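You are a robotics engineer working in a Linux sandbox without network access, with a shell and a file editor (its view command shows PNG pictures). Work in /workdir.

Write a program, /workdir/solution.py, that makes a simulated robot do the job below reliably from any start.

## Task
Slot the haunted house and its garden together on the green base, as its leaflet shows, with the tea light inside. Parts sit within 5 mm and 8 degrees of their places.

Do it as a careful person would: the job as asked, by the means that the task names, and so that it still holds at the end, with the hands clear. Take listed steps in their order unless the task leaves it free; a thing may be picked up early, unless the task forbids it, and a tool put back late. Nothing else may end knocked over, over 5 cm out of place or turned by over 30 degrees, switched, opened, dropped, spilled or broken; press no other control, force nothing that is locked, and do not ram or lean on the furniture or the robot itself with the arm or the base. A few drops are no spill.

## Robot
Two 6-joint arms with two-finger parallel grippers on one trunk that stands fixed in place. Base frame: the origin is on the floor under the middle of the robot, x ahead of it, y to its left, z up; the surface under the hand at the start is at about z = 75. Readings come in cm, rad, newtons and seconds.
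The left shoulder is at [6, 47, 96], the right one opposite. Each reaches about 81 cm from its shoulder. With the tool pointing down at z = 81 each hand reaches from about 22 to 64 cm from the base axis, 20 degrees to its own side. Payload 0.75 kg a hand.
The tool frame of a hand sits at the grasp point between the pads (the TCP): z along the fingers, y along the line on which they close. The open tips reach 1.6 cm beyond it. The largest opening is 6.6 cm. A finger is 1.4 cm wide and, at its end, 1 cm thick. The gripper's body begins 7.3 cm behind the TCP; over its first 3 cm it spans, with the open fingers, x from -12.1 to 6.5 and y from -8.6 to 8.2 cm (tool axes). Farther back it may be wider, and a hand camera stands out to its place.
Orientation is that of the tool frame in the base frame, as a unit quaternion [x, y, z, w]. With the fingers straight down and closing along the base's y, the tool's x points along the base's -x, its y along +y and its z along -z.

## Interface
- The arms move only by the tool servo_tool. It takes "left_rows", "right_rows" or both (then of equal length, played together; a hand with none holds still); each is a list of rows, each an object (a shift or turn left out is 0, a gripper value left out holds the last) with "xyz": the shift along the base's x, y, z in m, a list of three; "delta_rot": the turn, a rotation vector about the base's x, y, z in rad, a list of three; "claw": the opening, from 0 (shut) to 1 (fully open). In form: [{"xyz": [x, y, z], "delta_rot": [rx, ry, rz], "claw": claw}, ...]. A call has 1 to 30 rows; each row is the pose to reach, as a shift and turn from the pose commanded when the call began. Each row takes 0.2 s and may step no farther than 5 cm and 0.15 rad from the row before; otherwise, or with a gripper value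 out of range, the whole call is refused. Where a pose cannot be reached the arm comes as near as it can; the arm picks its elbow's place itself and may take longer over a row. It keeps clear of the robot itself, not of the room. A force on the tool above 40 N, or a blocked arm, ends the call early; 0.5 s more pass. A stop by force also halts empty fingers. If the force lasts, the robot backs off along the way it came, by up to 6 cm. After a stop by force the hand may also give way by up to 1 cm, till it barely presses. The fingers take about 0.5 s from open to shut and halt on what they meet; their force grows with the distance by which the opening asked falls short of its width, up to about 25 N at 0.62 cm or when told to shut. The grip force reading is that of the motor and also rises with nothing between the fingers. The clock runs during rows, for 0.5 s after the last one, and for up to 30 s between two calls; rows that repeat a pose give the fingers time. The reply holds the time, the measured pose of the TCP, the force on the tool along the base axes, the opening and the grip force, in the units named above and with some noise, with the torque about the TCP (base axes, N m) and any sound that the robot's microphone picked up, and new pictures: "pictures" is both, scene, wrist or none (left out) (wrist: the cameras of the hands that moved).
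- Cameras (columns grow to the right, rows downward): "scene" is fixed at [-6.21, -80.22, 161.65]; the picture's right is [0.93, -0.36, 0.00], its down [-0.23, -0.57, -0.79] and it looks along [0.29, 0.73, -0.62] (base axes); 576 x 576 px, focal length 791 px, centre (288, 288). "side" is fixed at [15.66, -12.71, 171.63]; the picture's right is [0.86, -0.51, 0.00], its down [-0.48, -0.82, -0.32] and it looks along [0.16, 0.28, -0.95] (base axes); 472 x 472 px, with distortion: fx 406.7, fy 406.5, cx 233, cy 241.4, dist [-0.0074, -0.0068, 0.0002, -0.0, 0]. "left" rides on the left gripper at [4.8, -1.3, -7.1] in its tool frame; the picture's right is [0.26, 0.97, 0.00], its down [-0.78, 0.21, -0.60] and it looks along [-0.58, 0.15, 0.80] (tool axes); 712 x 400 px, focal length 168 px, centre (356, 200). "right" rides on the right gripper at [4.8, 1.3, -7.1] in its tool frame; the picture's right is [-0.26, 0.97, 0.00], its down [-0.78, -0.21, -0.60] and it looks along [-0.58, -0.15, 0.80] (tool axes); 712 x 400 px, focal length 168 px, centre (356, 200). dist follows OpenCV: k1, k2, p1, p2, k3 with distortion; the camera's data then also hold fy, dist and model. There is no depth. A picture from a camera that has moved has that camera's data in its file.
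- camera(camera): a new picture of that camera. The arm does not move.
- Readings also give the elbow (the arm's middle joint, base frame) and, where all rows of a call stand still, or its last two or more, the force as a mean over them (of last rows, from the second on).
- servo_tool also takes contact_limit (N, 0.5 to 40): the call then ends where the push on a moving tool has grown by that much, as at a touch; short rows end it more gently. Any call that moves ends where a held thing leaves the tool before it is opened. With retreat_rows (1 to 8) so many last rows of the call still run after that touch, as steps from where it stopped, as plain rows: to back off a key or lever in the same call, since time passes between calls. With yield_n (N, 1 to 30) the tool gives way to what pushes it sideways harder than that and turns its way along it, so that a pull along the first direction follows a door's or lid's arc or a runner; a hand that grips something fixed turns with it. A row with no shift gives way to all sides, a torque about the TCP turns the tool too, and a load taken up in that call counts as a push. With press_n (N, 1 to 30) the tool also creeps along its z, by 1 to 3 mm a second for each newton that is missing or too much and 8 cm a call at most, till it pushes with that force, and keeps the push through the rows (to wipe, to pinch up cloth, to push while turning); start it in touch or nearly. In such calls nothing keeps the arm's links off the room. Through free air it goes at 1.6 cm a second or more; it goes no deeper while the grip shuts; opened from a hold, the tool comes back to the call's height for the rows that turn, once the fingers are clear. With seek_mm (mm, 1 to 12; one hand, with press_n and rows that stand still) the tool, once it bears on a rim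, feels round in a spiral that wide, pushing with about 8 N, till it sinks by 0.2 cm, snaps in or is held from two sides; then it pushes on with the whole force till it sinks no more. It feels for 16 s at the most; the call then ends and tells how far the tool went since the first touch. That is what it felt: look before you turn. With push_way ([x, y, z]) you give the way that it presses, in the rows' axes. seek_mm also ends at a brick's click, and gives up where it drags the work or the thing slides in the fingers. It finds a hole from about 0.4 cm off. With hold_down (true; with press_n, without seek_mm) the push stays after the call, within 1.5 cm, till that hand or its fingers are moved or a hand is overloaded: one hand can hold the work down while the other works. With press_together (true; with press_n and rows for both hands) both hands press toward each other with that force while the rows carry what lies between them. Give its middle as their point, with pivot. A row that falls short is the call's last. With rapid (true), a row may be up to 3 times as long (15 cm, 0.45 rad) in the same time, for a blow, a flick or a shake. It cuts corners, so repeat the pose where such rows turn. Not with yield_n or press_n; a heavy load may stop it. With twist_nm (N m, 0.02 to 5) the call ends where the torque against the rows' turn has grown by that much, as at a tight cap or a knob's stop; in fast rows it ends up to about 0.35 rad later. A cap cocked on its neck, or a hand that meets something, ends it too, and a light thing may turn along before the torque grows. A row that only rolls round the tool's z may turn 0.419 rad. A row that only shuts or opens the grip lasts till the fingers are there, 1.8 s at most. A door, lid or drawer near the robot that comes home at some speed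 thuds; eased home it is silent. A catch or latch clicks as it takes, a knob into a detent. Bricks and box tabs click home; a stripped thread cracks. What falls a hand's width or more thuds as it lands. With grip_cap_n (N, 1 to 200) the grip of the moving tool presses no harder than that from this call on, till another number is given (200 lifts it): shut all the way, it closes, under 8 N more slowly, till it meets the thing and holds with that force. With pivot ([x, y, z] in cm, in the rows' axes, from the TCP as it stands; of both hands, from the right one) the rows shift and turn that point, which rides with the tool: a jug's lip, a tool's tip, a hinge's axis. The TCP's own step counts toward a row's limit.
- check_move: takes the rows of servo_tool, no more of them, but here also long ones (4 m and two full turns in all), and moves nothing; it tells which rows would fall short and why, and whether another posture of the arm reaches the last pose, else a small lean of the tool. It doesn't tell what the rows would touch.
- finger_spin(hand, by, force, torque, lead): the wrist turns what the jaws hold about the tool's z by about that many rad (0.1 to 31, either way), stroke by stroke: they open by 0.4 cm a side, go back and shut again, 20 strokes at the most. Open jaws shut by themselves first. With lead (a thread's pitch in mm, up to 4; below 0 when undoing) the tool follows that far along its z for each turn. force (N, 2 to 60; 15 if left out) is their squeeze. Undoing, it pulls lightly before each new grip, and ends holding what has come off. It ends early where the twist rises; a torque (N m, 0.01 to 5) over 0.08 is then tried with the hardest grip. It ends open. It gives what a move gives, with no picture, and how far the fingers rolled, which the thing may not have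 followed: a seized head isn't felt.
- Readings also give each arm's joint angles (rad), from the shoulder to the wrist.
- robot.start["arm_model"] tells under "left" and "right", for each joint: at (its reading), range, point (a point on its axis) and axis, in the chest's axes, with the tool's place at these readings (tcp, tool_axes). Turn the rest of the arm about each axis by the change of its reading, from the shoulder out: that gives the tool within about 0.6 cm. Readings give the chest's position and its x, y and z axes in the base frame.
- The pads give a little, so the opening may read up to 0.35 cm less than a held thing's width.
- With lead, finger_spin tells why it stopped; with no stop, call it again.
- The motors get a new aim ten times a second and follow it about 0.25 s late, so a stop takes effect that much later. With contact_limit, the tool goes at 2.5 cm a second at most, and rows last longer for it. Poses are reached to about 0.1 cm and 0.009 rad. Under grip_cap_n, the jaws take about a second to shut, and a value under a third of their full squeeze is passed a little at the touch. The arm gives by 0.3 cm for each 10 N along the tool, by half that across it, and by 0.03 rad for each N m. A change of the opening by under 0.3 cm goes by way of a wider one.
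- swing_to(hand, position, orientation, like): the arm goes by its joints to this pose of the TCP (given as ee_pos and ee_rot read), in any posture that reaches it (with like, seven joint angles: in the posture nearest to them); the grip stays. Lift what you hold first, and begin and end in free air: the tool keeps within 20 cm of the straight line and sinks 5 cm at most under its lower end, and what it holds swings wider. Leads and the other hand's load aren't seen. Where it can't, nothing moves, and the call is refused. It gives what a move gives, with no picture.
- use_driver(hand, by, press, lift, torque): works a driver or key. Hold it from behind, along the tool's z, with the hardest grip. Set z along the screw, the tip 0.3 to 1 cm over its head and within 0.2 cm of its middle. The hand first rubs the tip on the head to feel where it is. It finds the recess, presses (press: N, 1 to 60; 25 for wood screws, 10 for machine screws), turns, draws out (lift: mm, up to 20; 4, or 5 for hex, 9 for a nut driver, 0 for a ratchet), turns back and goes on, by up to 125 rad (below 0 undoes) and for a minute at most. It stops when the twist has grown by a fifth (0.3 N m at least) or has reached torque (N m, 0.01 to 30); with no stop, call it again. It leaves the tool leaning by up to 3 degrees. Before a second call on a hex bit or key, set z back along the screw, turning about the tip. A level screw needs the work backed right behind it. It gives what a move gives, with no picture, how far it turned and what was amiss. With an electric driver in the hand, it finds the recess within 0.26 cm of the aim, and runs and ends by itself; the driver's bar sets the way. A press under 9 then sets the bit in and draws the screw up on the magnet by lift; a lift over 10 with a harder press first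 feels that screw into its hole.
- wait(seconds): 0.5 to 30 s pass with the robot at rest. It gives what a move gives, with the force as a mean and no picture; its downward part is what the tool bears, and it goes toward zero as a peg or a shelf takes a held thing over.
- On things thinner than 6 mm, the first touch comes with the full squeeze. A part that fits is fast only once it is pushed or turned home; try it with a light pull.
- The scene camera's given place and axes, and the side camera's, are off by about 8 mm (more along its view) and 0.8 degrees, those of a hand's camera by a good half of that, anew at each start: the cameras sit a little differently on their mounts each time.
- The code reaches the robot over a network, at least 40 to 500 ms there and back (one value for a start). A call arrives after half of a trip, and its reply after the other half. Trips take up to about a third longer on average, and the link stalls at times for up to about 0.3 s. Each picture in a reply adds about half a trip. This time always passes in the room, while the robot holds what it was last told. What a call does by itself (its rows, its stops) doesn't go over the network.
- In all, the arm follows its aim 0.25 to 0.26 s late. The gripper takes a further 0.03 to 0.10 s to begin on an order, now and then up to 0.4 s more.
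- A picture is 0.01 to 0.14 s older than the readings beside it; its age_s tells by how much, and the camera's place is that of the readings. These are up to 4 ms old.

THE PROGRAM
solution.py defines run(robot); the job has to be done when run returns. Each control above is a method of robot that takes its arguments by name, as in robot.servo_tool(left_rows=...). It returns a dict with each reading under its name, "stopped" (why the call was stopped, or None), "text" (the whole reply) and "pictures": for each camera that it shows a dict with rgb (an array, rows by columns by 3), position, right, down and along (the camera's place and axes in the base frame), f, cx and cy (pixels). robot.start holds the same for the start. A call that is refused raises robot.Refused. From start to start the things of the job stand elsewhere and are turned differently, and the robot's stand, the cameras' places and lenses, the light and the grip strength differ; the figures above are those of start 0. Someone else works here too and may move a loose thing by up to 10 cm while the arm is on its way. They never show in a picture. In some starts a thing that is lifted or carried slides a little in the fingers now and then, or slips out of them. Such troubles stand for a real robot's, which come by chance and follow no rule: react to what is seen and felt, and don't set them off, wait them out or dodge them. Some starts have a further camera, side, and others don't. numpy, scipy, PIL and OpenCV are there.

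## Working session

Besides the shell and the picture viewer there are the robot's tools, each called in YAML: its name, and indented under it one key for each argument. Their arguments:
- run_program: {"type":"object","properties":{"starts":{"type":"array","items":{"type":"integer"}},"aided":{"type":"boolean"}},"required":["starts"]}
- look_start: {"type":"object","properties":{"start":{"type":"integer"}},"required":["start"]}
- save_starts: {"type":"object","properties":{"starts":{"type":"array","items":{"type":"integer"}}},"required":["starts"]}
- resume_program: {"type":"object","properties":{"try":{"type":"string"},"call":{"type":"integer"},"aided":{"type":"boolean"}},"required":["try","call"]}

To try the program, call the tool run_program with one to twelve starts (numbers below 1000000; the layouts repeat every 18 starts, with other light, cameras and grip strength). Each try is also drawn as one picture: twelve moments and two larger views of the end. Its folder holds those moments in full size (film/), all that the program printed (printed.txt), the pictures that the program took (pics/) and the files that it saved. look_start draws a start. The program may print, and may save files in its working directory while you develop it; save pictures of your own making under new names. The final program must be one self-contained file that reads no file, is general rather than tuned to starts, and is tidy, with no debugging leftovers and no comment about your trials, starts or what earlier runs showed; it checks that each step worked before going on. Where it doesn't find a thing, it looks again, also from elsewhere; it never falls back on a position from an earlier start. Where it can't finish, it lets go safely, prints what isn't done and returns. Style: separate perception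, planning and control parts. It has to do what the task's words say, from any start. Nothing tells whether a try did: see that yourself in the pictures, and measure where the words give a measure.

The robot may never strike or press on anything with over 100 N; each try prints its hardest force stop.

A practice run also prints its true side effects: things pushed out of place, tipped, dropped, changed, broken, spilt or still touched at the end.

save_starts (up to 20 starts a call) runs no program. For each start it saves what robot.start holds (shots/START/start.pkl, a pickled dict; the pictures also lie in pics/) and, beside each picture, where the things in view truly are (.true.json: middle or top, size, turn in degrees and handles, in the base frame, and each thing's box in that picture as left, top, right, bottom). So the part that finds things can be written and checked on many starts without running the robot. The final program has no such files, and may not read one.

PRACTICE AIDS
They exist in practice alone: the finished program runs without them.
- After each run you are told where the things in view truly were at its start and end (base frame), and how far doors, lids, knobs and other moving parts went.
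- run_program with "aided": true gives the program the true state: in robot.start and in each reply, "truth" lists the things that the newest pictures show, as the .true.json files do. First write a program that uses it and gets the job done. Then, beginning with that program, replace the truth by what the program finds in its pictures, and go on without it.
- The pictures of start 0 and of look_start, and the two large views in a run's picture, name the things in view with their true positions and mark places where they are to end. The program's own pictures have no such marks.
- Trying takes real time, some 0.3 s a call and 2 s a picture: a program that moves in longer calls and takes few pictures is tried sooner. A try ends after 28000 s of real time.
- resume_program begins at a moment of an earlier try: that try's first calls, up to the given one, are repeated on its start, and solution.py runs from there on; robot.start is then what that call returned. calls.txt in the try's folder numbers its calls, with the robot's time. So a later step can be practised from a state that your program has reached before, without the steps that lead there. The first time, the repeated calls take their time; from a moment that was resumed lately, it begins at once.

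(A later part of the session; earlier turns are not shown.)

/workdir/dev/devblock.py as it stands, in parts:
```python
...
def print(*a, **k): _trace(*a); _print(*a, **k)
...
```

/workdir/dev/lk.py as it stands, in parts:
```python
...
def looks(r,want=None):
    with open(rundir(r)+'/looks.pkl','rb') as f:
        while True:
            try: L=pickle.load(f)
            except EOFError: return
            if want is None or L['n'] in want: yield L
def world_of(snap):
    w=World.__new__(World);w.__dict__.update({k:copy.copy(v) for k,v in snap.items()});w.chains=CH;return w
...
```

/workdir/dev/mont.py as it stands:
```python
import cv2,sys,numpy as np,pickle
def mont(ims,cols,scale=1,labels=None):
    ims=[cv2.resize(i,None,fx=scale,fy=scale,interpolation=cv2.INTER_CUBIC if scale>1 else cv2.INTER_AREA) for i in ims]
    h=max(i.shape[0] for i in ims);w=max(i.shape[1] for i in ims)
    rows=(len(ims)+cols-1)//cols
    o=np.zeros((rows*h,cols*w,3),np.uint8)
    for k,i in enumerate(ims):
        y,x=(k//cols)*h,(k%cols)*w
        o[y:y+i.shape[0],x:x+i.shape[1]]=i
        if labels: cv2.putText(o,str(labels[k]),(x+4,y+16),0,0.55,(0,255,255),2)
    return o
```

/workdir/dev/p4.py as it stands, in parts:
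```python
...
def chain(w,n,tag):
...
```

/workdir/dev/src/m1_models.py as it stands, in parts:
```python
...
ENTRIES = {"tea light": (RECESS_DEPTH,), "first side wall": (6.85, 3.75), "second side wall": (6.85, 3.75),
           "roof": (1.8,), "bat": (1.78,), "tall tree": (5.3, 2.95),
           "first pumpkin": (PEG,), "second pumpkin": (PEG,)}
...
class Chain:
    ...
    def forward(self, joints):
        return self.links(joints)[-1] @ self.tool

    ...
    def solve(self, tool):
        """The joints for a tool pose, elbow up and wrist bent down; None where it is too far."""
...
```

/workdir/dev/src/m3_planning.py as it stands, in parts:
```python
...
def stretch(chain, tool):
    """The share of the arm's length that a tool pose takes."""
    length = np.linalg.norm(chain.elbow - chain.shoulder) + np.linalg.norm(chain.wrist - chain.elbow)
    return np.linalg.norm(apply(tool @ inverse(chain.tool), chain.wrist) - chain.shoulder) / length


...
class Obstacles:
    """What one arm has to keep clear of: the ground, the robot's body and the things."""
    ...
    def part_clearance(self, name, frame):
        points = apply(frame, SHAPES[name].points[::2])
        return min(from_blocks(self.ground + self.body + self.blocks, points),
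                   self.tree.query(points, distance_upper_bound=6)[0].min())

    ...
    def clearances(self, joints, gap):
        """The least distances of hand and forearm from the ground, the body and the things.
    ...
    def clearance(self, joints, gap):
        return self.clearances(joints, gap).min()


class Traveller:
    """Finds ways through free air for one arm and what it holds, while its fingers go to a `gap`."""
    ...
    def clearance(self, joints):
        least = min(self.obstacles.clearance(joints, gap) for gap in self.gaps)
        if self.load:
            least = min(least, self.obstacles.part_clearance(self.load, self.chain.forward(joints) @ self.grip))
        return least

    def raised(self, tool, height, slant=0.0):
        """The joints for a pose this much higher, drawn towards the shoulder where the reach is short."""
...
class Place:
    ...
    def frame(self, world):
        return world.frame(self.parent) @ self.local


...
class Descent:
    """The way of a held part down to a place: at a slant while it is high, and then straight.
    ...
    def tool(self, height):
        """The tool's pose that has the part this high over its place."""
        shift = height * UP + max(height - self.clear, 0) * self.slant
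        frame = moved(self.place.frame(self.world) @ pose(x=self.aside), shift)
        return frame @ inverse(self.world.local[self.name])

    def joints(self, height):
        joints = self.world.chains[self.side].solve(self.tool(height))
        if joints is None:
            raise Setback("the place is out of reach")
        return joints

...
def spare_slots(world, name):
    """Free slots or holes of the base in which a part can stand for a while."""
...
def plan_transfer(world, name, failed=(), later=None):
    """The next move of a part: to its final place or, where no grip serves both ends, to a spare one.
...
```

```bash
cd /workdir; cat dev/eng.py | head -30; cat > dev/r1.py <<'E'
import sys;sys.path.insert(0,'dev')
from lk import *
import time
L=next(looks('25.61',[323]));w=world_of(L['after'])
name='forked tree'
tr=plan_transfer(w,name);print(tr.cost,tr.side,tr.place.local[:3,3])
way=Descent(w,name,tr.place)
print('top',way.top,w.chains['left'].forward(way.top)[:3,3],'slant',way.slant)
t=Traveller(w,'left')
print('start',t.start,w.frame('left')[:3,3],t.clearance(t.start),t.clearance(way.top))
print(t.obstacles.clearances(t.start,0.2),t.obstacles.clearances(way.top,0.2))
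print(w.chains['left'].limits)
for h in (0,92,97,102,108,114):
    tops=[t.raised(tool,h-tool[2,3]) if h>(tool:=t.chain.forward(e))[2,3] else e for e in (t.start,way.top)]
    if any(x is None for x in tops): print(h,[x is None for x in tops]);continue
    st=[t.start,*tops,way.top]
    for a,b in zip(st,st[1:]):
        cs=[np.r_[t.obstacles.clearances(a+s*(b-a),0.2),t.obstacles.part_clearance(name,t.chain.forward(a+s*(b-a))@t.grip)] for s in np.linspace(0,1,20)]
        print(h,np.min(cs,0),np.argmin(cs,0))
E
python3 dev/r1.py
```

```text
"""import helper: builds the modules into one namespace"""
import glob,os,sys,pickle,time,json
_d=os.path.dirname(os.path.abspath(__file__))
for _f in sorted(glob.glob(_d+'/src/m*.py')): exec(compile(open(_f).read(),_f,'exec'))
sys.path.insert(0,_d)
from mont import mont
np.set_printoptions(precision=2,suppress=True,linewidth=200)
def overlay(world,view,names,scale=2,crop=None,wire=True):
    im=cv2.resize(np.ascontiguousarray(np.clip(view.rgb[...,::-1],0,255)).astype(np.uint8),None,fx=scale,fy=scale,interpolation=cv2.INTER_CUBIC)
    for n in names:
        if n not in world.local and n not in SIDES: continue
        e=visible_edges(world,view,n)
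        if not len(e.pixel): continue
        pl,ft=edge_candidates(view,e,3);m=(ft*np.exp(-.5*(pl/.55)**2)).sum(1);m=m/(m+CLUTTER)
        for p,k in zip(e.pixel,m):
            c=(0,255,0) if k>.6 else (0,255,255) if k>.3 else (0,0,255)
            x,y=((p+.5)*scale-.5);cv2.circle(im,(int(round(x*4)),int(round(y*4))),4 if scale>2 else 2,c,-1,shift=2)
    if crop: im=im[crop[1]*scale:crop[3]*scale,crop[0]*scale:crop[2]*scale]
    return np.ascontiguousarray(im)
def synth(world,view):
    px=np.stack(np.meshgrid(np.arange(712),np.arange(400)),-1).reshape(-1,2).astype(float)
    i,m,r,_=render(view,world.frame(eye(view.side),view),world.scene(view),px,1)
    return np.clip(shaded(m,r),0,255).reshape(400,712,3)[...,::-1].astype(np.uint8)
def world6(log):
    w=World({s:Chain(log[0]['arm_model'][s],np.array([0,0,96.])) for s in SIDES});w.read(log[0])
    w.offset={'left': np.array([-0.0068, -0.0053, 0.0074, 0.0222, -0.01, -0.0952]), 'right': np.array([-0.007, 0.0088, -0.0125, -0.0005, 0.0246, 0.0586])}
    for s,m in (('left',((-.56,.04,.01),(.3,-.35,.02))),('right',((-.27,.21,.34),(.31,-.49,0)))):
        T=CAMERA_MOUNT[s].copy();T[:3,3]+=m[0];T[:3,:3]=Rotation.from_rotvec(np.radians(m[1])).as_matrix()@T[:3,:3]
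        w.put(eye(s),s,T,spread(.1,.2));w.cov[w.index[s],w.index[s]]=np.eye(6)*.004**2
    w.put('base',None,pose(28.4,16.5,76.5),spread((.05,.05,.02),(.05,.05,.3)))
1.6942335038599166 left [ 4.3 10.   0. ]
top [ 0.59  0.38  1.76  0.11  0.95 -0.95] [40.82 21.58 85.6 ] slant [0. 0. 0.]
start [ 1.03  0.53  1.41  0.07  1.03 -0.46] [31.55  1.85 88.79] 3.829977735747638 2.669405369157845
[10.54 10.44  3.83] [ 7.4  14.43  3.15]
[[-3.05  3.05]
 [-1.82  1.22]
 [ 0.03  3.11]
 [-3.05  3.05]
 [-1.83  2.2 ]
 [-3.05  3.05]]
0 [10.54 10.44  3.83  5.56] [0 0 0 0]
0 [ 7.4  10.32 -1.11  0.06] [19  8 12  9]
0 [ 7.4  14.43  3.15  2.67] [0 0 0 0]
92 [10.54 10.44  3.83  5.56] [0 0 0 0]
92 [13.75 11.25  0.47  0.03] [ 0  0 13  9]
92 [ 7.4  14.43  3.15  1.93] [19 19 19 14]
97 [10.54 10.44  3.83  5.56] [0 0 0 0]
97 [18.75 13.06  4.13  1.2 ] [ 0  0  8 13]
97 [ 7.4  14.43  3.13  1.83] [19 19 17 16]
102 [10.54 10.44  3.83  5.56] [0 0 0 0]
102 [23.75 16.54 13.99  5.56] [ 0  0 19 13]
102 [ 7.4  14.43  3.15  1.76] [19 19 19 17]
108 [10.54 10.44  3.83  5.56] [0 0 0 0]
108 [29.75 15.52 13.99 18.12] [ 0  0 19  0]
108 [ 7.4  14.43  3.03  1.58] [19 19 18 17]
114 [10.54 10.44  3.83  5.56] [0 0 0 0]
114 [35.74 16.08 14.59 24.12] [ 0  0 19  0]
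114 [ 7.4  14.43  3.04  1.53] [19 19 18 17]
```

```bash
cd /workdir; cat > dev/r2.py <<'E'
import sys;sys.path.insert(0,'dev')
from lk import *
L=next(looks('25.70',[130]));w=world_of(L['after'])
name='first side wall'
tr=plan_transfer(w,name);print(tr.cost,tr.side,tr.place.local[:3,3],w.frame('base')[:3,3])
way=Descent(w,name,tr.place);ch=w.chains['left']
for h in (0,2,4,6,7,7.35,8,9): print(h,way.tool(h)[:3,3],stretch(ch,way.tool(h)),ch.solve(way.tool(h)))
print(ENTRIES)
E
python3 dev/r2.py; grep -n "class Chain" -A75 dev/src/m0*.py
```

```text
3.8702575908929795 left [ 3. -4.  0.] [43.76  8.82 76.44]
0 [47.12  4.87 82.6 ] 0.9793808441205557 [0.8  1.06 0.6  0.01 1.48 0.81]
2 [47.12  4.87 84.6 ] 0.9835876304358553 [0.8  1.05 0.56 0.01 1.54 0.81]
4 [47.12  4.87 86.6 ] 0.988879418047914 [0.8  1.05 0.49 0.01 1.6  0.81]
6 [47.12  4.87 88.6 ] 0.9952388999166848 [0.8  1.07 0.39 0.01 1.69 0.82]
7 [47.12  4.87 89.6 ] 0.9988127867912765 [0.8  1.1  0.29 0.01 1.75 0.82]
7.35 [47.12  4.87 89.95] 1.0001250045842638 None
8 [47.12  4.87 90.6 ] 1.0026578162136457 None
9 [47.12  4.87 91.6 ] 1.006826920564558 None
{'tea light': (0.4,), 'first side wall': (6.85, 3.75), 'second side wall': (6.85, 3.75), 'roof': (1.8,), 'bat': (1.78,), 'tall tree': (5.3, 2.95), 'first pumpkin': (0.8,), 'second pumpkin': (0.8,)}
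```

```bash
cd /workdir; sed -n 165,300p runs/025_start59/trace.txt | cut -c1-230
```

```text
[200 515s]   enter -> second side wall e 3.75 aside 0 h 3.65 off [-0.07 -0.14] F 2.1
[210 527s]   lower second side wall floor None force 8.0: 3.25(2) 2.92(1) 2.39(1) 1.95(2) 1.50(1) 1.01(1) 0.51(2) 0.05(1) 0.05(9) 0.02(14)
[211 528s]    look r: base (261, 0.71) F (23, 0.54) | l: base (306, 0.84) F (101, 0.7)  in base [2.94 4.02 0.04] [-0.24  0.24 89.85] tip [-0.01  0.02  4.63] lean 1 True 
[211 528s]   sits -> True h 0.04 [0.08 0.34] [0.02 0.06 0.04]
[213 533s]   grip -> 1.10 gap 1.09 force 0.0
[215 537s]    look r: base (295, 0.73) F (52, 0.74) | l: base (347, 0.85) F (95, 0.68)  in base [ 2.98  4.06 -0.03] [-0.33 -0.22 89.97] 
[215 537s] ===== roof 
[215 537s] take roof left lean 9 pinch [0.   0.   0.74] at [59.72 20.59 79.96] tilt 0 -> base True
[217 543s]    look l: base (69, 0.82) F (227, 0.87)  in base [16.36  8.61  3.51] [ -0.03  -0.   -93.44] 
[218 546s]     settle 1 calls -> 0.3 [-0.07  0.05  0.09] [-0.11  0.08 -0.17]
[219 548s]     line True asked [ 0.09  0.04 -2.13] got [-0.15  0.07 -2.3 ] force [-4.1, 3.0, 1.1] gap 1.91
[220 549s]    look l: base (111, 0.72) F (237, 0.88)  in base [16.31  8.61  3.47] [  0.03   0.04 -93.48] 
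[222 553s]     settle 2 calls -> 0.2 [-0.02  0.    0.01] [ 0.35 -0.38  0.24]
[223 554s]   grip -> 0.00 gap 0.28 force 24.0
[225 557s]     line True asked [0.  0.  1.6] got [ 0.07 -0.26  1.41] force [5.8, -2.9, -1.9] gap 0.28
roof: it is not in the fingers
[226 558s] search ('roof', array([59.84, 20.51, 75.  ]))
[228 562s]    look l: base (70, 0.91) 
[230 568s]    look l: base (404, 0.76) 
[230 568s]    find roof 2 True None [59.02 20.23 79.89] [ -0.04  -0.09 -84.6 ] tilt 0 6.6s
[230 568s] take roof left lean 9 pinch [0.   0.   0.74] at [59.02 20.23 79.89] tilt 0 -> base True
[233 588s]    look l: base (21, 0.9) F (166, 0.85)  in base [15.61  8.38  3.44] [ -0.03   0.01 -85.55] 
[234 591s]     settle 1 calls -> 1.0 [ 0.1  -0.24  0.04] [ 0.12 -0.38 -0.43]
[235 594s]     line True asked [ 0.09  0.24 -2.07] got [-0.06  0.3  -1.96] force [0.1, -0.4, 1.6] gap 1.93
[236 595s]    look l: base (13, 0.82) F (225, 0.86)  in base [15.59  8.38  3.45] [ -0.    -0.01 -85.52] 
[237 597s]     settle 1 calls -> 0.9 [-0.11  0.11 -0.02] [ 0.55 -0.1   0.22]
[238 599s]   grip -> 0.00 gap 0.24 force 24.0
[240 602s]     line True asked [0.  0.  1.6] got [-0.11  0.1   1.16] force [-0.1, 0.9, -3.3] gap 0.24
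[242 604s]    look l: base (0, 0.0) F (182, 0.88)  in base [15.54  8.49  7.82] [ -0.26   0.44 -85.94] tip [-0.01  0.09  0.63] lean 9 True 
[242 604s] put roof left base True [ 3.   0.  10.4]
[244 613s]    TEXT left hand out of reach, approached as far as the arm can: row 3 (row 3: the arm is stretched; short by 0.5 cm and 0.122 rad)
[248 628s]    look r: base (92, 0.77) F (168, 0.85) | l: base (304, 0.85) F (179, 0.88)  in base [ 2.89 -0.24 16.7 ] [-0.72 -2.61 90.1 ] tip [-0.01  0.09  0.63] lean 9 True 
[253 637s]     settle 5 calls -> 1.5 [-0.08  0.19 -0.2 ] [ 0.77 -0.21  0.07]
[254 638s]    look l: base (340, 0.87) F (181, 0.88)  in base [ 3.29  0.09 12.79] [-1.26 -0.49 89.97] tip [-0.01  0.09  0.64] lean 9 True 
[256 641s]     settle 2 calls -> 0.6 [ 0.01 -0.09  0.12] [-0.21 -0.67 -0.1 ]
[257 643s]     dip True asked 0.47 got [ 0.08 -0.06 -0.07] force [1.8, -1.3, 2.3]
[258 644s]     dip True asked 0.40 got [-0.08  0.06 -0.46] force [-2.4, 2.0, -0.1]
[258 644s]     settle 0 calls -> 0.6 [ 0.08 -0.01  0.  ] [-0.03 -0.82 -0.14]
[258 644s]   enter -> roof e 1.8 aside 0 h 1.64 off [ 0.05 -0.05] F -0.1
[262 649s]   lower roof floor None force 8.0: 1.03(2) 0.55(1) 0.10(2) 0.03(9)
[263 650s]    look r: base (102, 0.76) F (166, 0.83) | l: base (370, 0.86) F (181, 0.89)  in base [ 3.1   0.03 10.4 ] [ 0.02  0.03 90.23] tip [-0.03  0.09  0.65] lean 9 True [('l', 'leaflet', (60, 0.0))]
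[263 650s]   sits -> True h -0.00 [0.11 0.24] [ 0.03 -0.1  -0.  ]
[263 650s] true_up [ 3.1   0.03 10.4 ] [ 0.02  0.03 90.23]
[263 650s]   true_up -> [ 3.1   0.03 10.4 ] [ 0.02  0.03 90.23]
[265 655s]   grip -> 1.10 gap 1.16 force 0.0
[267 659s]    look r: base (96, 0.74) F (176, 0.84) | l: base (359, 0.85) F (153, 0.88)  in base [ 3.18  0.03 10.4 ] [-0.07 -0.16 90.34] 
[267 659s] ===== bat 
[267 659s] take bat right lean 27 pinch [0.   0.   2.05] at [ 46.58 -17.88  75.62] tilt 0 -> base False
[270 674s]    look r: base (60, 0.81) F (57, 0.89)  in base [  3.17 -29.83  -0.9 ] [-0.08  0.04  0.15] 
[272 679s]     settle 2 calls -> 0.4 [-0.02  0.02 -0.11] [-0.42 -0.42  0.21]
[273 680s]     line True asked [-0.   -0.04 -1.72] got [-0.08 -0.08 -1.72] force [1.0, 0.6, 2.6] gap 1.9
[273 680s]     settle 0 calls -> 0.6 [-0.03 -0.07  0.02] [-0.25  0.01 -0.01]
[274 682s]   grip -> 0.00 gap 0.26 force 24.1
[276 685s]     line True asked [0.  0.  1.6] got [ 0.03 -0.04  1.58] force [0.1, -0.9, -2.7] gap 0.27
[278 688s]    look r: base (0, 0.0) F (37, 0.84)  in base [  3.13 -29.85   2.54] [ 1.56  0.76 -1.02] tip [-0.02 -0.25  2.02] lean 26 True 
[278 688s] put bat right base False [-7.4 -7.8 -1. ]
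[278 688s] park left
[283 710s]    look l: base (305, 0.88) F (30, 0.55) | r: base (539, 0.81) F (26, 0.67)  in base [-7.52 -8.    2.41] [-1.29 -0.12 -0.14] tip [-0.03 -0.15  1.93] lean 26 True 
[285 716s]     settle 2 calls -> 0.6 [-0.02 -0.02  0.11] [-0.51 -0.52 -0.15]
[286 716s]    look r: base (589, 0.78) F (24, 0.66)  in base [-7.34 -7.63  0.34] [0.99 0.53 0.09] tip [-0.03 -0.14  1.95] lean 26 True 
[286 716s]     settle 0 calls -> 0.7 [ 0.03 -0.03  0.16] [-0.6  -0.81 -0.08]
[287 719s]     dip True asked 0.44 got [-0.14 -0.15 -0.58] force [-0.8, -0.8, 2.0]
[287 719s]     settle 0 calls -> 0.6 [ 0.08 -0.04  0.  ] [-0.54 -0.93 -0.13]
[287 719s]   enter -> bat e 1.0 aside 0 h 0.75 off [0.1  0.01] F 2.0
[290 723s]   lower bat floor None force 8.0: 0.44(2) -0.11(2) -0.13(6)
[291 724s]    look l: base (285, 0.88) F (22, 0.68) | r: base (568, 0.78) F (24, 0.57)  in base [-7.4  -7.73 -1.05] [ 0.94  0.91 -0.06] tip [-0.03 -0.13  1.92] lean 26 True 
[291 724s]   sits -> True h -0.05 [0.08 1.31] [ 0.    0.07 -0.05]
[293 730s]   grip -> 1.10 gap 1.07 force 0.1
[295 733s]    look l: base (317, 0.89) F (28, 0.69) | r: base (505, 0.82) F (34, 0.84)  in base [-7.38 -7.73 -1.02] [-0.34 -0.8   0.36] 
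[295 733s] take bat left lean 9 pinch [0.   1.25 1.6 ] at [35.96  4.22 75.45] tilt 1 -> roof True
[295 733s] park right
[298 748s]    look l: base (374, 0.85) F (42, 0.82)  in base [-7.41 -7.72 -1.02] [-0.12 -0.18  0.55] 
[299 752s]     settle 1 calls -> 0.8 [-0.09  0.07  0.23] [-0.38 -0.36  0.09]
[300 753s]     line True asked [-0.05  0.11 -2.49] got [-0.05  0.29 -2.59] force [0.2, 0.3, 1.8] gap 1.91
[300 753s]     settle 0 calls -> 0.8 [ 0.16 -0.   -0.12] [ 0.28 -0.21  0.19]
[301 755s]   grip -> 0.00 gap 0.25 force 23.7
[303 758s]     line True asked [0.  0.  1.6] got [0.09 0.07 1.35] force [0.2, -0.1, -3.4] gap 0.25
[305 761s]    look l: base (403, 0.78) F (26, 0.72)  in base [-7.33 -7.52  3.33] [1.07 0.12 1.08] tip [ 0.02 -0.91  1.23] lean 9 True 
[305 761s] put bat left roof True [0.   0.   0.41]
[309 778s]    look r: base (119, 0.68) F (23, 0.84) | l: base (184, 0.78) F (12, 0.48)  in base [ 2.95 -0.53 15.85] [  -2.97    5.29 -179.74] tip [ 0.01 -0.85  1.15] lean 9 True 
[310 782s]     settle 1 calls -> 0.4 [-0.03  0.05  0.02] [0.08 0.11 0.08]
[311 784s]    look l: base (204, 0.83) F (22, 0.73)  in base [ 3.11 -0.07 12.99] [   1.03    0.65 -179.42] tip [ 0.02 -0.87  1.18] lean 9 True 
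[311 784s]     settle 0 calls -> 0.6 [-0.05  0.03  0.08] [ 0.51  0.13 -0.36]
[312 787s]     dip True asked 0.53 got [-0.11 -0.01 -0.56] force [-1.9, 0.6, 0.6]
[312 787s]     settle 0 calls -> 0.8 [-0.1  -0.04 -0.  ] [ 0.32  0.23 -0.32]
[312 787s]   enter -> bat e 1.78 aside 0 h 1.64 off [-0.14 -0.01] F 0.6
[316 792s]   lower bat floor None force 8.0: 1.35(3) 0.99(3) 0.59(5) 0.60(8)
[317 793s]    look r: base (108, 0.72) F (19, 0.62) | l: base (202, 0.84) F (18, 0.6)  in base [ 3.12  0.06 11.32] [   0.69    0.65 -179.32] tip [-0.01 -0.83  1.11] lean 9 True 
[317 793s]   sits -> False h 0.53 [0.54 0.57] [ 0.03 -0.08  0.53]
[320 801s]    look r: base (110, 0.71) F (22, 0.83) | l: base (208, 0.81) F (21, 0.75)  in base [ 3.12  0.1  13.54] [   0.74    0.36 -179.31] tip [ 0.   -0.85  1.13] lean 9 True 
[323 807s]     settle 3 calls -> 0.9 [ 0.02 -0.12 -0.1 ] [-0.04  0.36  0.23]
[324 808s]     dip True asked 0.70 got [-0.2   0.19 -0.71] force [-3.2, 2.3, 0.3]
[325 809s]     settle 1 calls -> 0.7 [-0.09  0.01  0.15] [0.51 0.91 0.3 ]
[325 809s]   enter -> bat e 1.78 aside 0 h 1.51 off [-0.13  0.04] F -0.6
[328 813s]   lower bat floor None force 9.0: 1.04(2) 0.73(2) 0.66(10)
[329 814s]    look r: base (107, 0.7) F (18, 0.63) | l: base (194, 0.81) F (18, 0.7)  in base [ 3.13  0.01 11.3 ] [  -0.67    0.62 -179.9 ] tip [-0.01 -0.87  1.14] lean 9 True 
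[329 814s]   sits -> False h 0.51 [0.51 0.64] [ 0.04 -0.02  0.51]
[332 821s]    look r: base (103, 0.67) F (23, 0.84) | l: base (193, 0.8) F (23, 0.74)  in base [ 3.15  0.13 13.47] [  -0.7     0.65 -179.33] tip [-0.   -0.85  1.13] lean 9 True 
[337 829s]     settle 5 calls -> 1.7 [-0.13  0.05  0.18] [ 0.62  2.24 -0.02]
[338 830s]    look l: base (197, 0.82) F (21, 0.71)  in base [ 2.88  0.02 12.82] [  -2.69    2.18 -179.64] tip [ 0.   -0.85  1.15] lean 10 True 
[340 834s]     settle 2 calls -> 0.7 [ 0.06  0.01 -0.09] [-0.09 -0.1   0.03]
[341 836s]     dip True asked 0.69 got [-0.17  0.09 -0.66] force [0.6, -0.3, 1.9]
[341 836s]     settle 0 calls -> 0.5 [-0.07  0.04 -0.  ] [ 0.01  0.24 -0.05]
[341 836s]   enter -> bat e 1.78 aside 0.17 h 1.71 off [-0.11  0.07] F 1.9
[346 842s]   lower bat floor None force 10.0: 1.22(2) 0.85(2) 0.55(5) 0.54(8) 0.50(12)
[347 843s]    look r: base (106, 0.68) F (18, 0.65) | l: base (190, 0.83) F (18, 0.67)  in base [ 3.25  0.01 11.3 ] [   0.85   -1.48 -179.7 ] tip [-0.   -0.85  1.13] lean 9 True 
[347 843s]   sits -> False h 0.51 [0.51 1.27] [ 0.02 -0.03  0.51]
[350 850s]    look r: base (109, 0.67) F (22, 0.85) | l: base (207, 0.8) F (25, 0.76)  in base [ 3.21  0.01 13.25] [  -0.15   -1.7  -179.47] tip [-0.   -0.86  1.11] lean 9 True 
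[351 854s]     settle 1 calls -> 0.7 [-0.02  0.03 -0.06] [-0.83  0.45 -0.18]
[352 855s]     dip True asked 0.67 got [ 0.04  0.04 -0.53] force [-5.1, 3.6, 0.4]
[352 855s]     settle 0 calls -> 0.7 [0.09 0.02 0.  ] [-0.71  0.33 -0.14]
[352 855s]   enter -> bat e 1.78 aside -0.17 h 1.81 off [0.05 0.05] F 0.4
[357 861s]   lower bat floor None force 11.0: 1.47(2) 1.10(7) 1.12(8) 1.01(11) 1.10(13)
[358 862s]    look r: base (111, 0.7) F (19, 0.7) | l: base (194, 0.84) F (20, 0.71)  in base [ 3.89 -0.02 11.87] [   1.54   -1.06 -179.17] tip [-0.01 -0.83  1.11] lean 9 True 
[358 862s]   sits -> False h 1.09 [1.14 1.24] [-0.39 -0.    1.08]
bat: it does not go in
[362 870s]    look l: base (195, 0.79) F (18, 0.72)  in base [ 4.11 -0.06 15.53] [   1.79   -0.43 -178.83] tip [-0.   -0.83  1.12] lean 10 True 
[362 870s] put bat left roof True [0.   0.   0.41]
[365 876s]    look r: base (115, 0.7) F (24, 0.86) | l: base (193, 0.79) F (17, 0.65)  in base [ 3.43 -0.16 15.8 ] [   0.2    -0.7  -179.68] tip [-0.   -0.85  1.13] lean 9 True 
[370 885s]     settle 5 calls -> 1.8 [ 0.14 -0.11 -0.4 ] [-0.37 -1.14 -0.19]
[371 886s]    look l: base (195, 0.81) F (22, 0.77)  in base [ 3.67 -0.1  13.53] [   2.71   -1.   -178.95] tip [ 0.   -0.82  1.12] lean 9 True 
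[375 892s]     settle 4 calls -> 1.0 [ 0.07 -0.06 -0.04] [-0.52 -0.71 -0.56]
[376 894s]     dip True asked 0.65 got [ 0.05 -0.16 -0.22] force [0.3, -0.8, 2.3]
[377 895s]     dip True asked 0.43 got [-0.15  0.11 -0.66] force [-2.4, 1.1, 0.9]
[377 895s]   enter -> bat e 1.78 aside 0 h 1.45 off [-0.03 -0.13] F 0.9
[380 898s]   lower bat floor None force 8.0: 1.08(2) 0.82(7) 0.84(10)
[381 899s]    look r: base (117, 0.72) F (20, 0.72) | l: base (184, 0.81) F (21, 0.76)  in base [ 3.47 -0.24 11.63] [   1.38   -1.09 -178.76] tip [-0.   -0.84  1.12] lean 9 True 
[381 899s]   sits -> False h 0.85 [0.87 1.32] [-0.    0.21  0.85]
[384 906s]    look r: base (119, 0.69) F (23, 0.83) | l: base (197, 0.8) F (24, 0.77)  in base [ 3.53 -0.17 13.45] [   1.11   -1.55 -179.22] tip [ 0.   -0.84  1.13] lean 9 True 
[386 912s]     settle 2 calls -> 0.8 [ 0.04 -0.09  0.05] [-0.44  0.25 -0.2 ]
[387 913s]     dip True asked 0.56 got [-0.13  0.14 -0.71] force [-2.4, 2.4, -0.1]
[387 913s]     settle 0 calls -> 0.4 [-0.06  0.02  0.  ] [ 0.01  0.67 -0.13]
[387 913s]   enter -> bat e 1.78 aside 0 h 1.52 off [-0.09  0.05] F -0.1
[390 917s]   lower bat floor None force 9.0: 0.93(2) 0.51(4) 0.50(8)
[391 918s]    look r: base (110, 0.69) F (20, 0.66) | l: base (201, 0.82) F (17, 0.67)  in base [ 3.39  0.01 11.29] [  -0.4     0.53 -179.64] tip [-0.   -0.84  1.13] lean 9 True 
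[391 918s]   sits -> False h 0.50 [0.51 0.54] [-0.   -0.05  0.5 ]
```

```bash
cd /workdir; cat > dev/r2.py <<'E'
import sys;sys.path.insert(0,'dev')
from lk import *
for n in (305,362):
    L=next(looks('25.59',[n]));w=world_of(L['after'])
    name='bat'
    tr=plan_transfer(w,name);print(tr.cost,tr.side,tr.place.parent,tr.place.local[:3,3])
    way=Descent(w,name,tr.place);ch=w.chains['left'];ob=Obstacles(w,'left',name,False)
    for h in (0,0.25,0.5,1,1.5): print(h,ob.clearances(way.joints(h),0.25),ob.clearances(way.joints(h),1.1))
    print(spare_slots(w,name))
E
python3 dev/r2.py; python3 dev/lk.py 25.59 317,329 4 both 5; sed -n '/^def bat/,/^$/p;/^def roof/,/^$/p' dev/src/m1*.py; grep -n '"bat"\|"roof"' dev/src/m1*.py
```

```text
11.952162566432662 left roof [0.   0.   0.41]
0 [11.98 14.67  0.33] [11.98 14.67  0.33]
0.25 [12.23 14.69  0.38] [12.23 14.69  0.38]
0.5 [12.48 14.72  0.43] [12.48 14.72  0.43]
1 [12.98 14.76  0.59] [12.98 14.76  0.59]
1.5 [13.48 14.8   1.08] [13.48 14.8   1.08]
[Place(parent='base', local=array([[ 1. ,  0. ,  0. , -7.4],
       [ 0. ,  1. ,  0. ,  7.8],
       [ 0. ,  0. ,  1. , -1. ],
       [ 0. ,  0. ,  0. ,  1. ]]), entries=(1.0,), final=False), Place(parent='base', local=array([[ 1. ,  0. ,  0. , -7.4],
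       [ 0. ,  1. ,  0. , -7.8],
       [ 0. ,  0. ,  1. , -1. ],
       [ 0. ,  0. ,  0. ,  1. ]]), entries=(1.0,), final=False), Place(parent='base', local=array([[ 1. ,  0. ,  0. , -7.4],
       [ 0. ,  1. ,  0. ,  0. ],
       [ 0. ,  0. ,  1. , -1. ],
       [ 0. ,  0. ,  0. ,  1. ]]), entries=(1.0,), final=False), Place(parent='base', local=array([[  1. ,   0. ,   0. ,   1. ],
       [  0. ,   1. ,   0. , -10.3],
       [  0. ,   0. ,   1. ,  -1. ],
       [  0. ,   0. ,   0. ,   1. ]]), entries=(1.0,), final=False), Place(parent='base', local=array([[ 1. ,  0. ,  0. ,  4.3],
       [ 0. ,  1. ,  0. , 10. ],
       [ 0. ,  0. ,  1. , -1. ],
       [ 0. ,  0. ,  0. ,  1. ]]), entries=(1.0,), final=False), Place(parent='base', local=array([[  1. ,   0. ,   0. ,   6.4],
       [  0. ,   1. ,   0. , -10.3],
       [  0. ,   0. ,   1. ,  -1. ],
       [  0. ,   0. ,   0. ,   1. ]]), entries=(1.0,), final=False), Place(parent='base', local=array([[ 1. ,  0. ,  0. , -2.8],
       [ 0. ,  1. ,  0. , 10. ],
       [ 0. ,  0. ,  1. , -1. ],
       [ 0. ,  0. ,  0. ,  1. ]]), entries=(1.0,), final=False)]
15.67431234313893 left roof [0.   0.   0.41]
0 [11.84 14.57  0.25] [11.84 14.57  0.25]
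0.25 [12.09 14.6   0.29] [12.09 14.6   0.29]
0.5 [12.34 14.62  0.33] [12.34 14.62  0.33]
1 [12.84 14.67  0.48] [12.84 14.67  0.48]
1.5 [13.34 14.71  0.97] [13.34 14.71  0.97]
[Place(parent='base', local=array([[ 1. ,  0. ,  0. , -7.4],
       [ 0. ,  1. ,  0. ,  7.8],
       [ 0. ,  0. ,  1. , -1. ],
       [ 0. ,  0. ,  0. ,  1. ]]), entries=(1.0,), final=False), Place(parent='base', local=array([[ 1. ,  0. ,  0. , -7.4],
       [ 0. ,  1. ,  0. , -7.8],
       [ 0. ,  0. ,  1. , -1. ],
       [ 0. ,  0. ,  0. ,  1. ]]), entries=(1.0,), final=False), Place(parent='base', local=array([[ 1. ,  0. ,  0. , -7.4],
       [ 0. ,  1. ,  0. ,  0. ],
       [ 0. ,  0. ,  1. , -1. ],
       [ 0. ,  0. ,  0. ,  1. ]]), entries=(1.0,), final=False), Place(parent='base', local=array([[  1. ,   0. ,   0. ,   1. ],
       [  0. ,   1. ,   0. , -10.3],
       [  0. ,   0. ,   1. ,  -1. ],
       [  0. ,   0. ,   0. ,   1. ]]), entries=(1.0,), final=False), Place(parent='base', local=array([[ 1. ,  0. ,  0. ,  4.3],
       [ 0. ,  1. ,  0. , 10. ],
       [ 0. ,  0. ,  1. , -1. ],
       [ 0. ,  0. ,  0. ,  1. ]]), entries=(1.0,), final=False), Place(parent='base', local=array([[  1. ,   0. ,   0. ,   6.4],
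       [  0. ,   1. ,   0. , -10.3],
       [  0. ,   0. ,   1. ,  -1. ],
       [  0. ,   0. ,   0. ,   1. ]]), entries=(1.0,), final=False), Place(parent='base', local=array([[ 1. ,  0. ,  0. , -2.8],
       [ 0. ,  1. ,  0. , 10. ],
       [ 0. ,  0. ,  1. , -1. ],
       [ 0. ,  0. ,  0. ,  1. ]]), entries=(1.0,), final=False)]
def roof():
    """Two slabs, a keel and a notched crest. The ridge runs along y, with the origin under it."""
    slabs = [loft([level([(0, 0), (6.05, -EAVES), (6.24, -4.656), (0, RIDGE)], z) for z in (-4.6, 4.6)],
                  SLATE, BURNT, frame=pose(yaw=yaw) @ PLATE_AXES) for yaw in (90, -90)]
    keel = loft([level(rectangle(-0.85, 0.85, -y, y), z) for y, z in ((2.4, -1.75), (2.95, -0.7))], DOWEL)
    crest = plywood(mirrored([(3.2, -0.1), (3.2, CREST), (0.42, CREST), (0.19, CREST - 0.55),
                              (0.19, CREST - 1.0)]), ORANGE, frame=pose(z=RIDGE))
    return Shape(slabs + [keel, crest], "roof", (Hold(0, RIDGE + 0.35),))

174:        "bat": plate(
194:    return Shape(slabs + [keel, crest], "roof", (Hold(0, RIDGE + 0.35),))
259:    shapes = {**fixtures(), **plates(), "roof": roof(), "tea light": tea_light(), "pumpkin": pumpkin()}
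292:    "bat": ("garden rack", pose(-3.8, -3.8, -0.9)),
302:    "roof": pose(3, 0, 10.4, yaw=90),
303:    "bat": pose(3, 0, 10.4 + RIDGE + CREST - 1.78),
317:SUPPORT = {"bat": "roof", "tall tree": "forked tree"}
322:           "roof": (1.8,), "bat": (1.78,), "tall tree": (5.3, 2.95),
```

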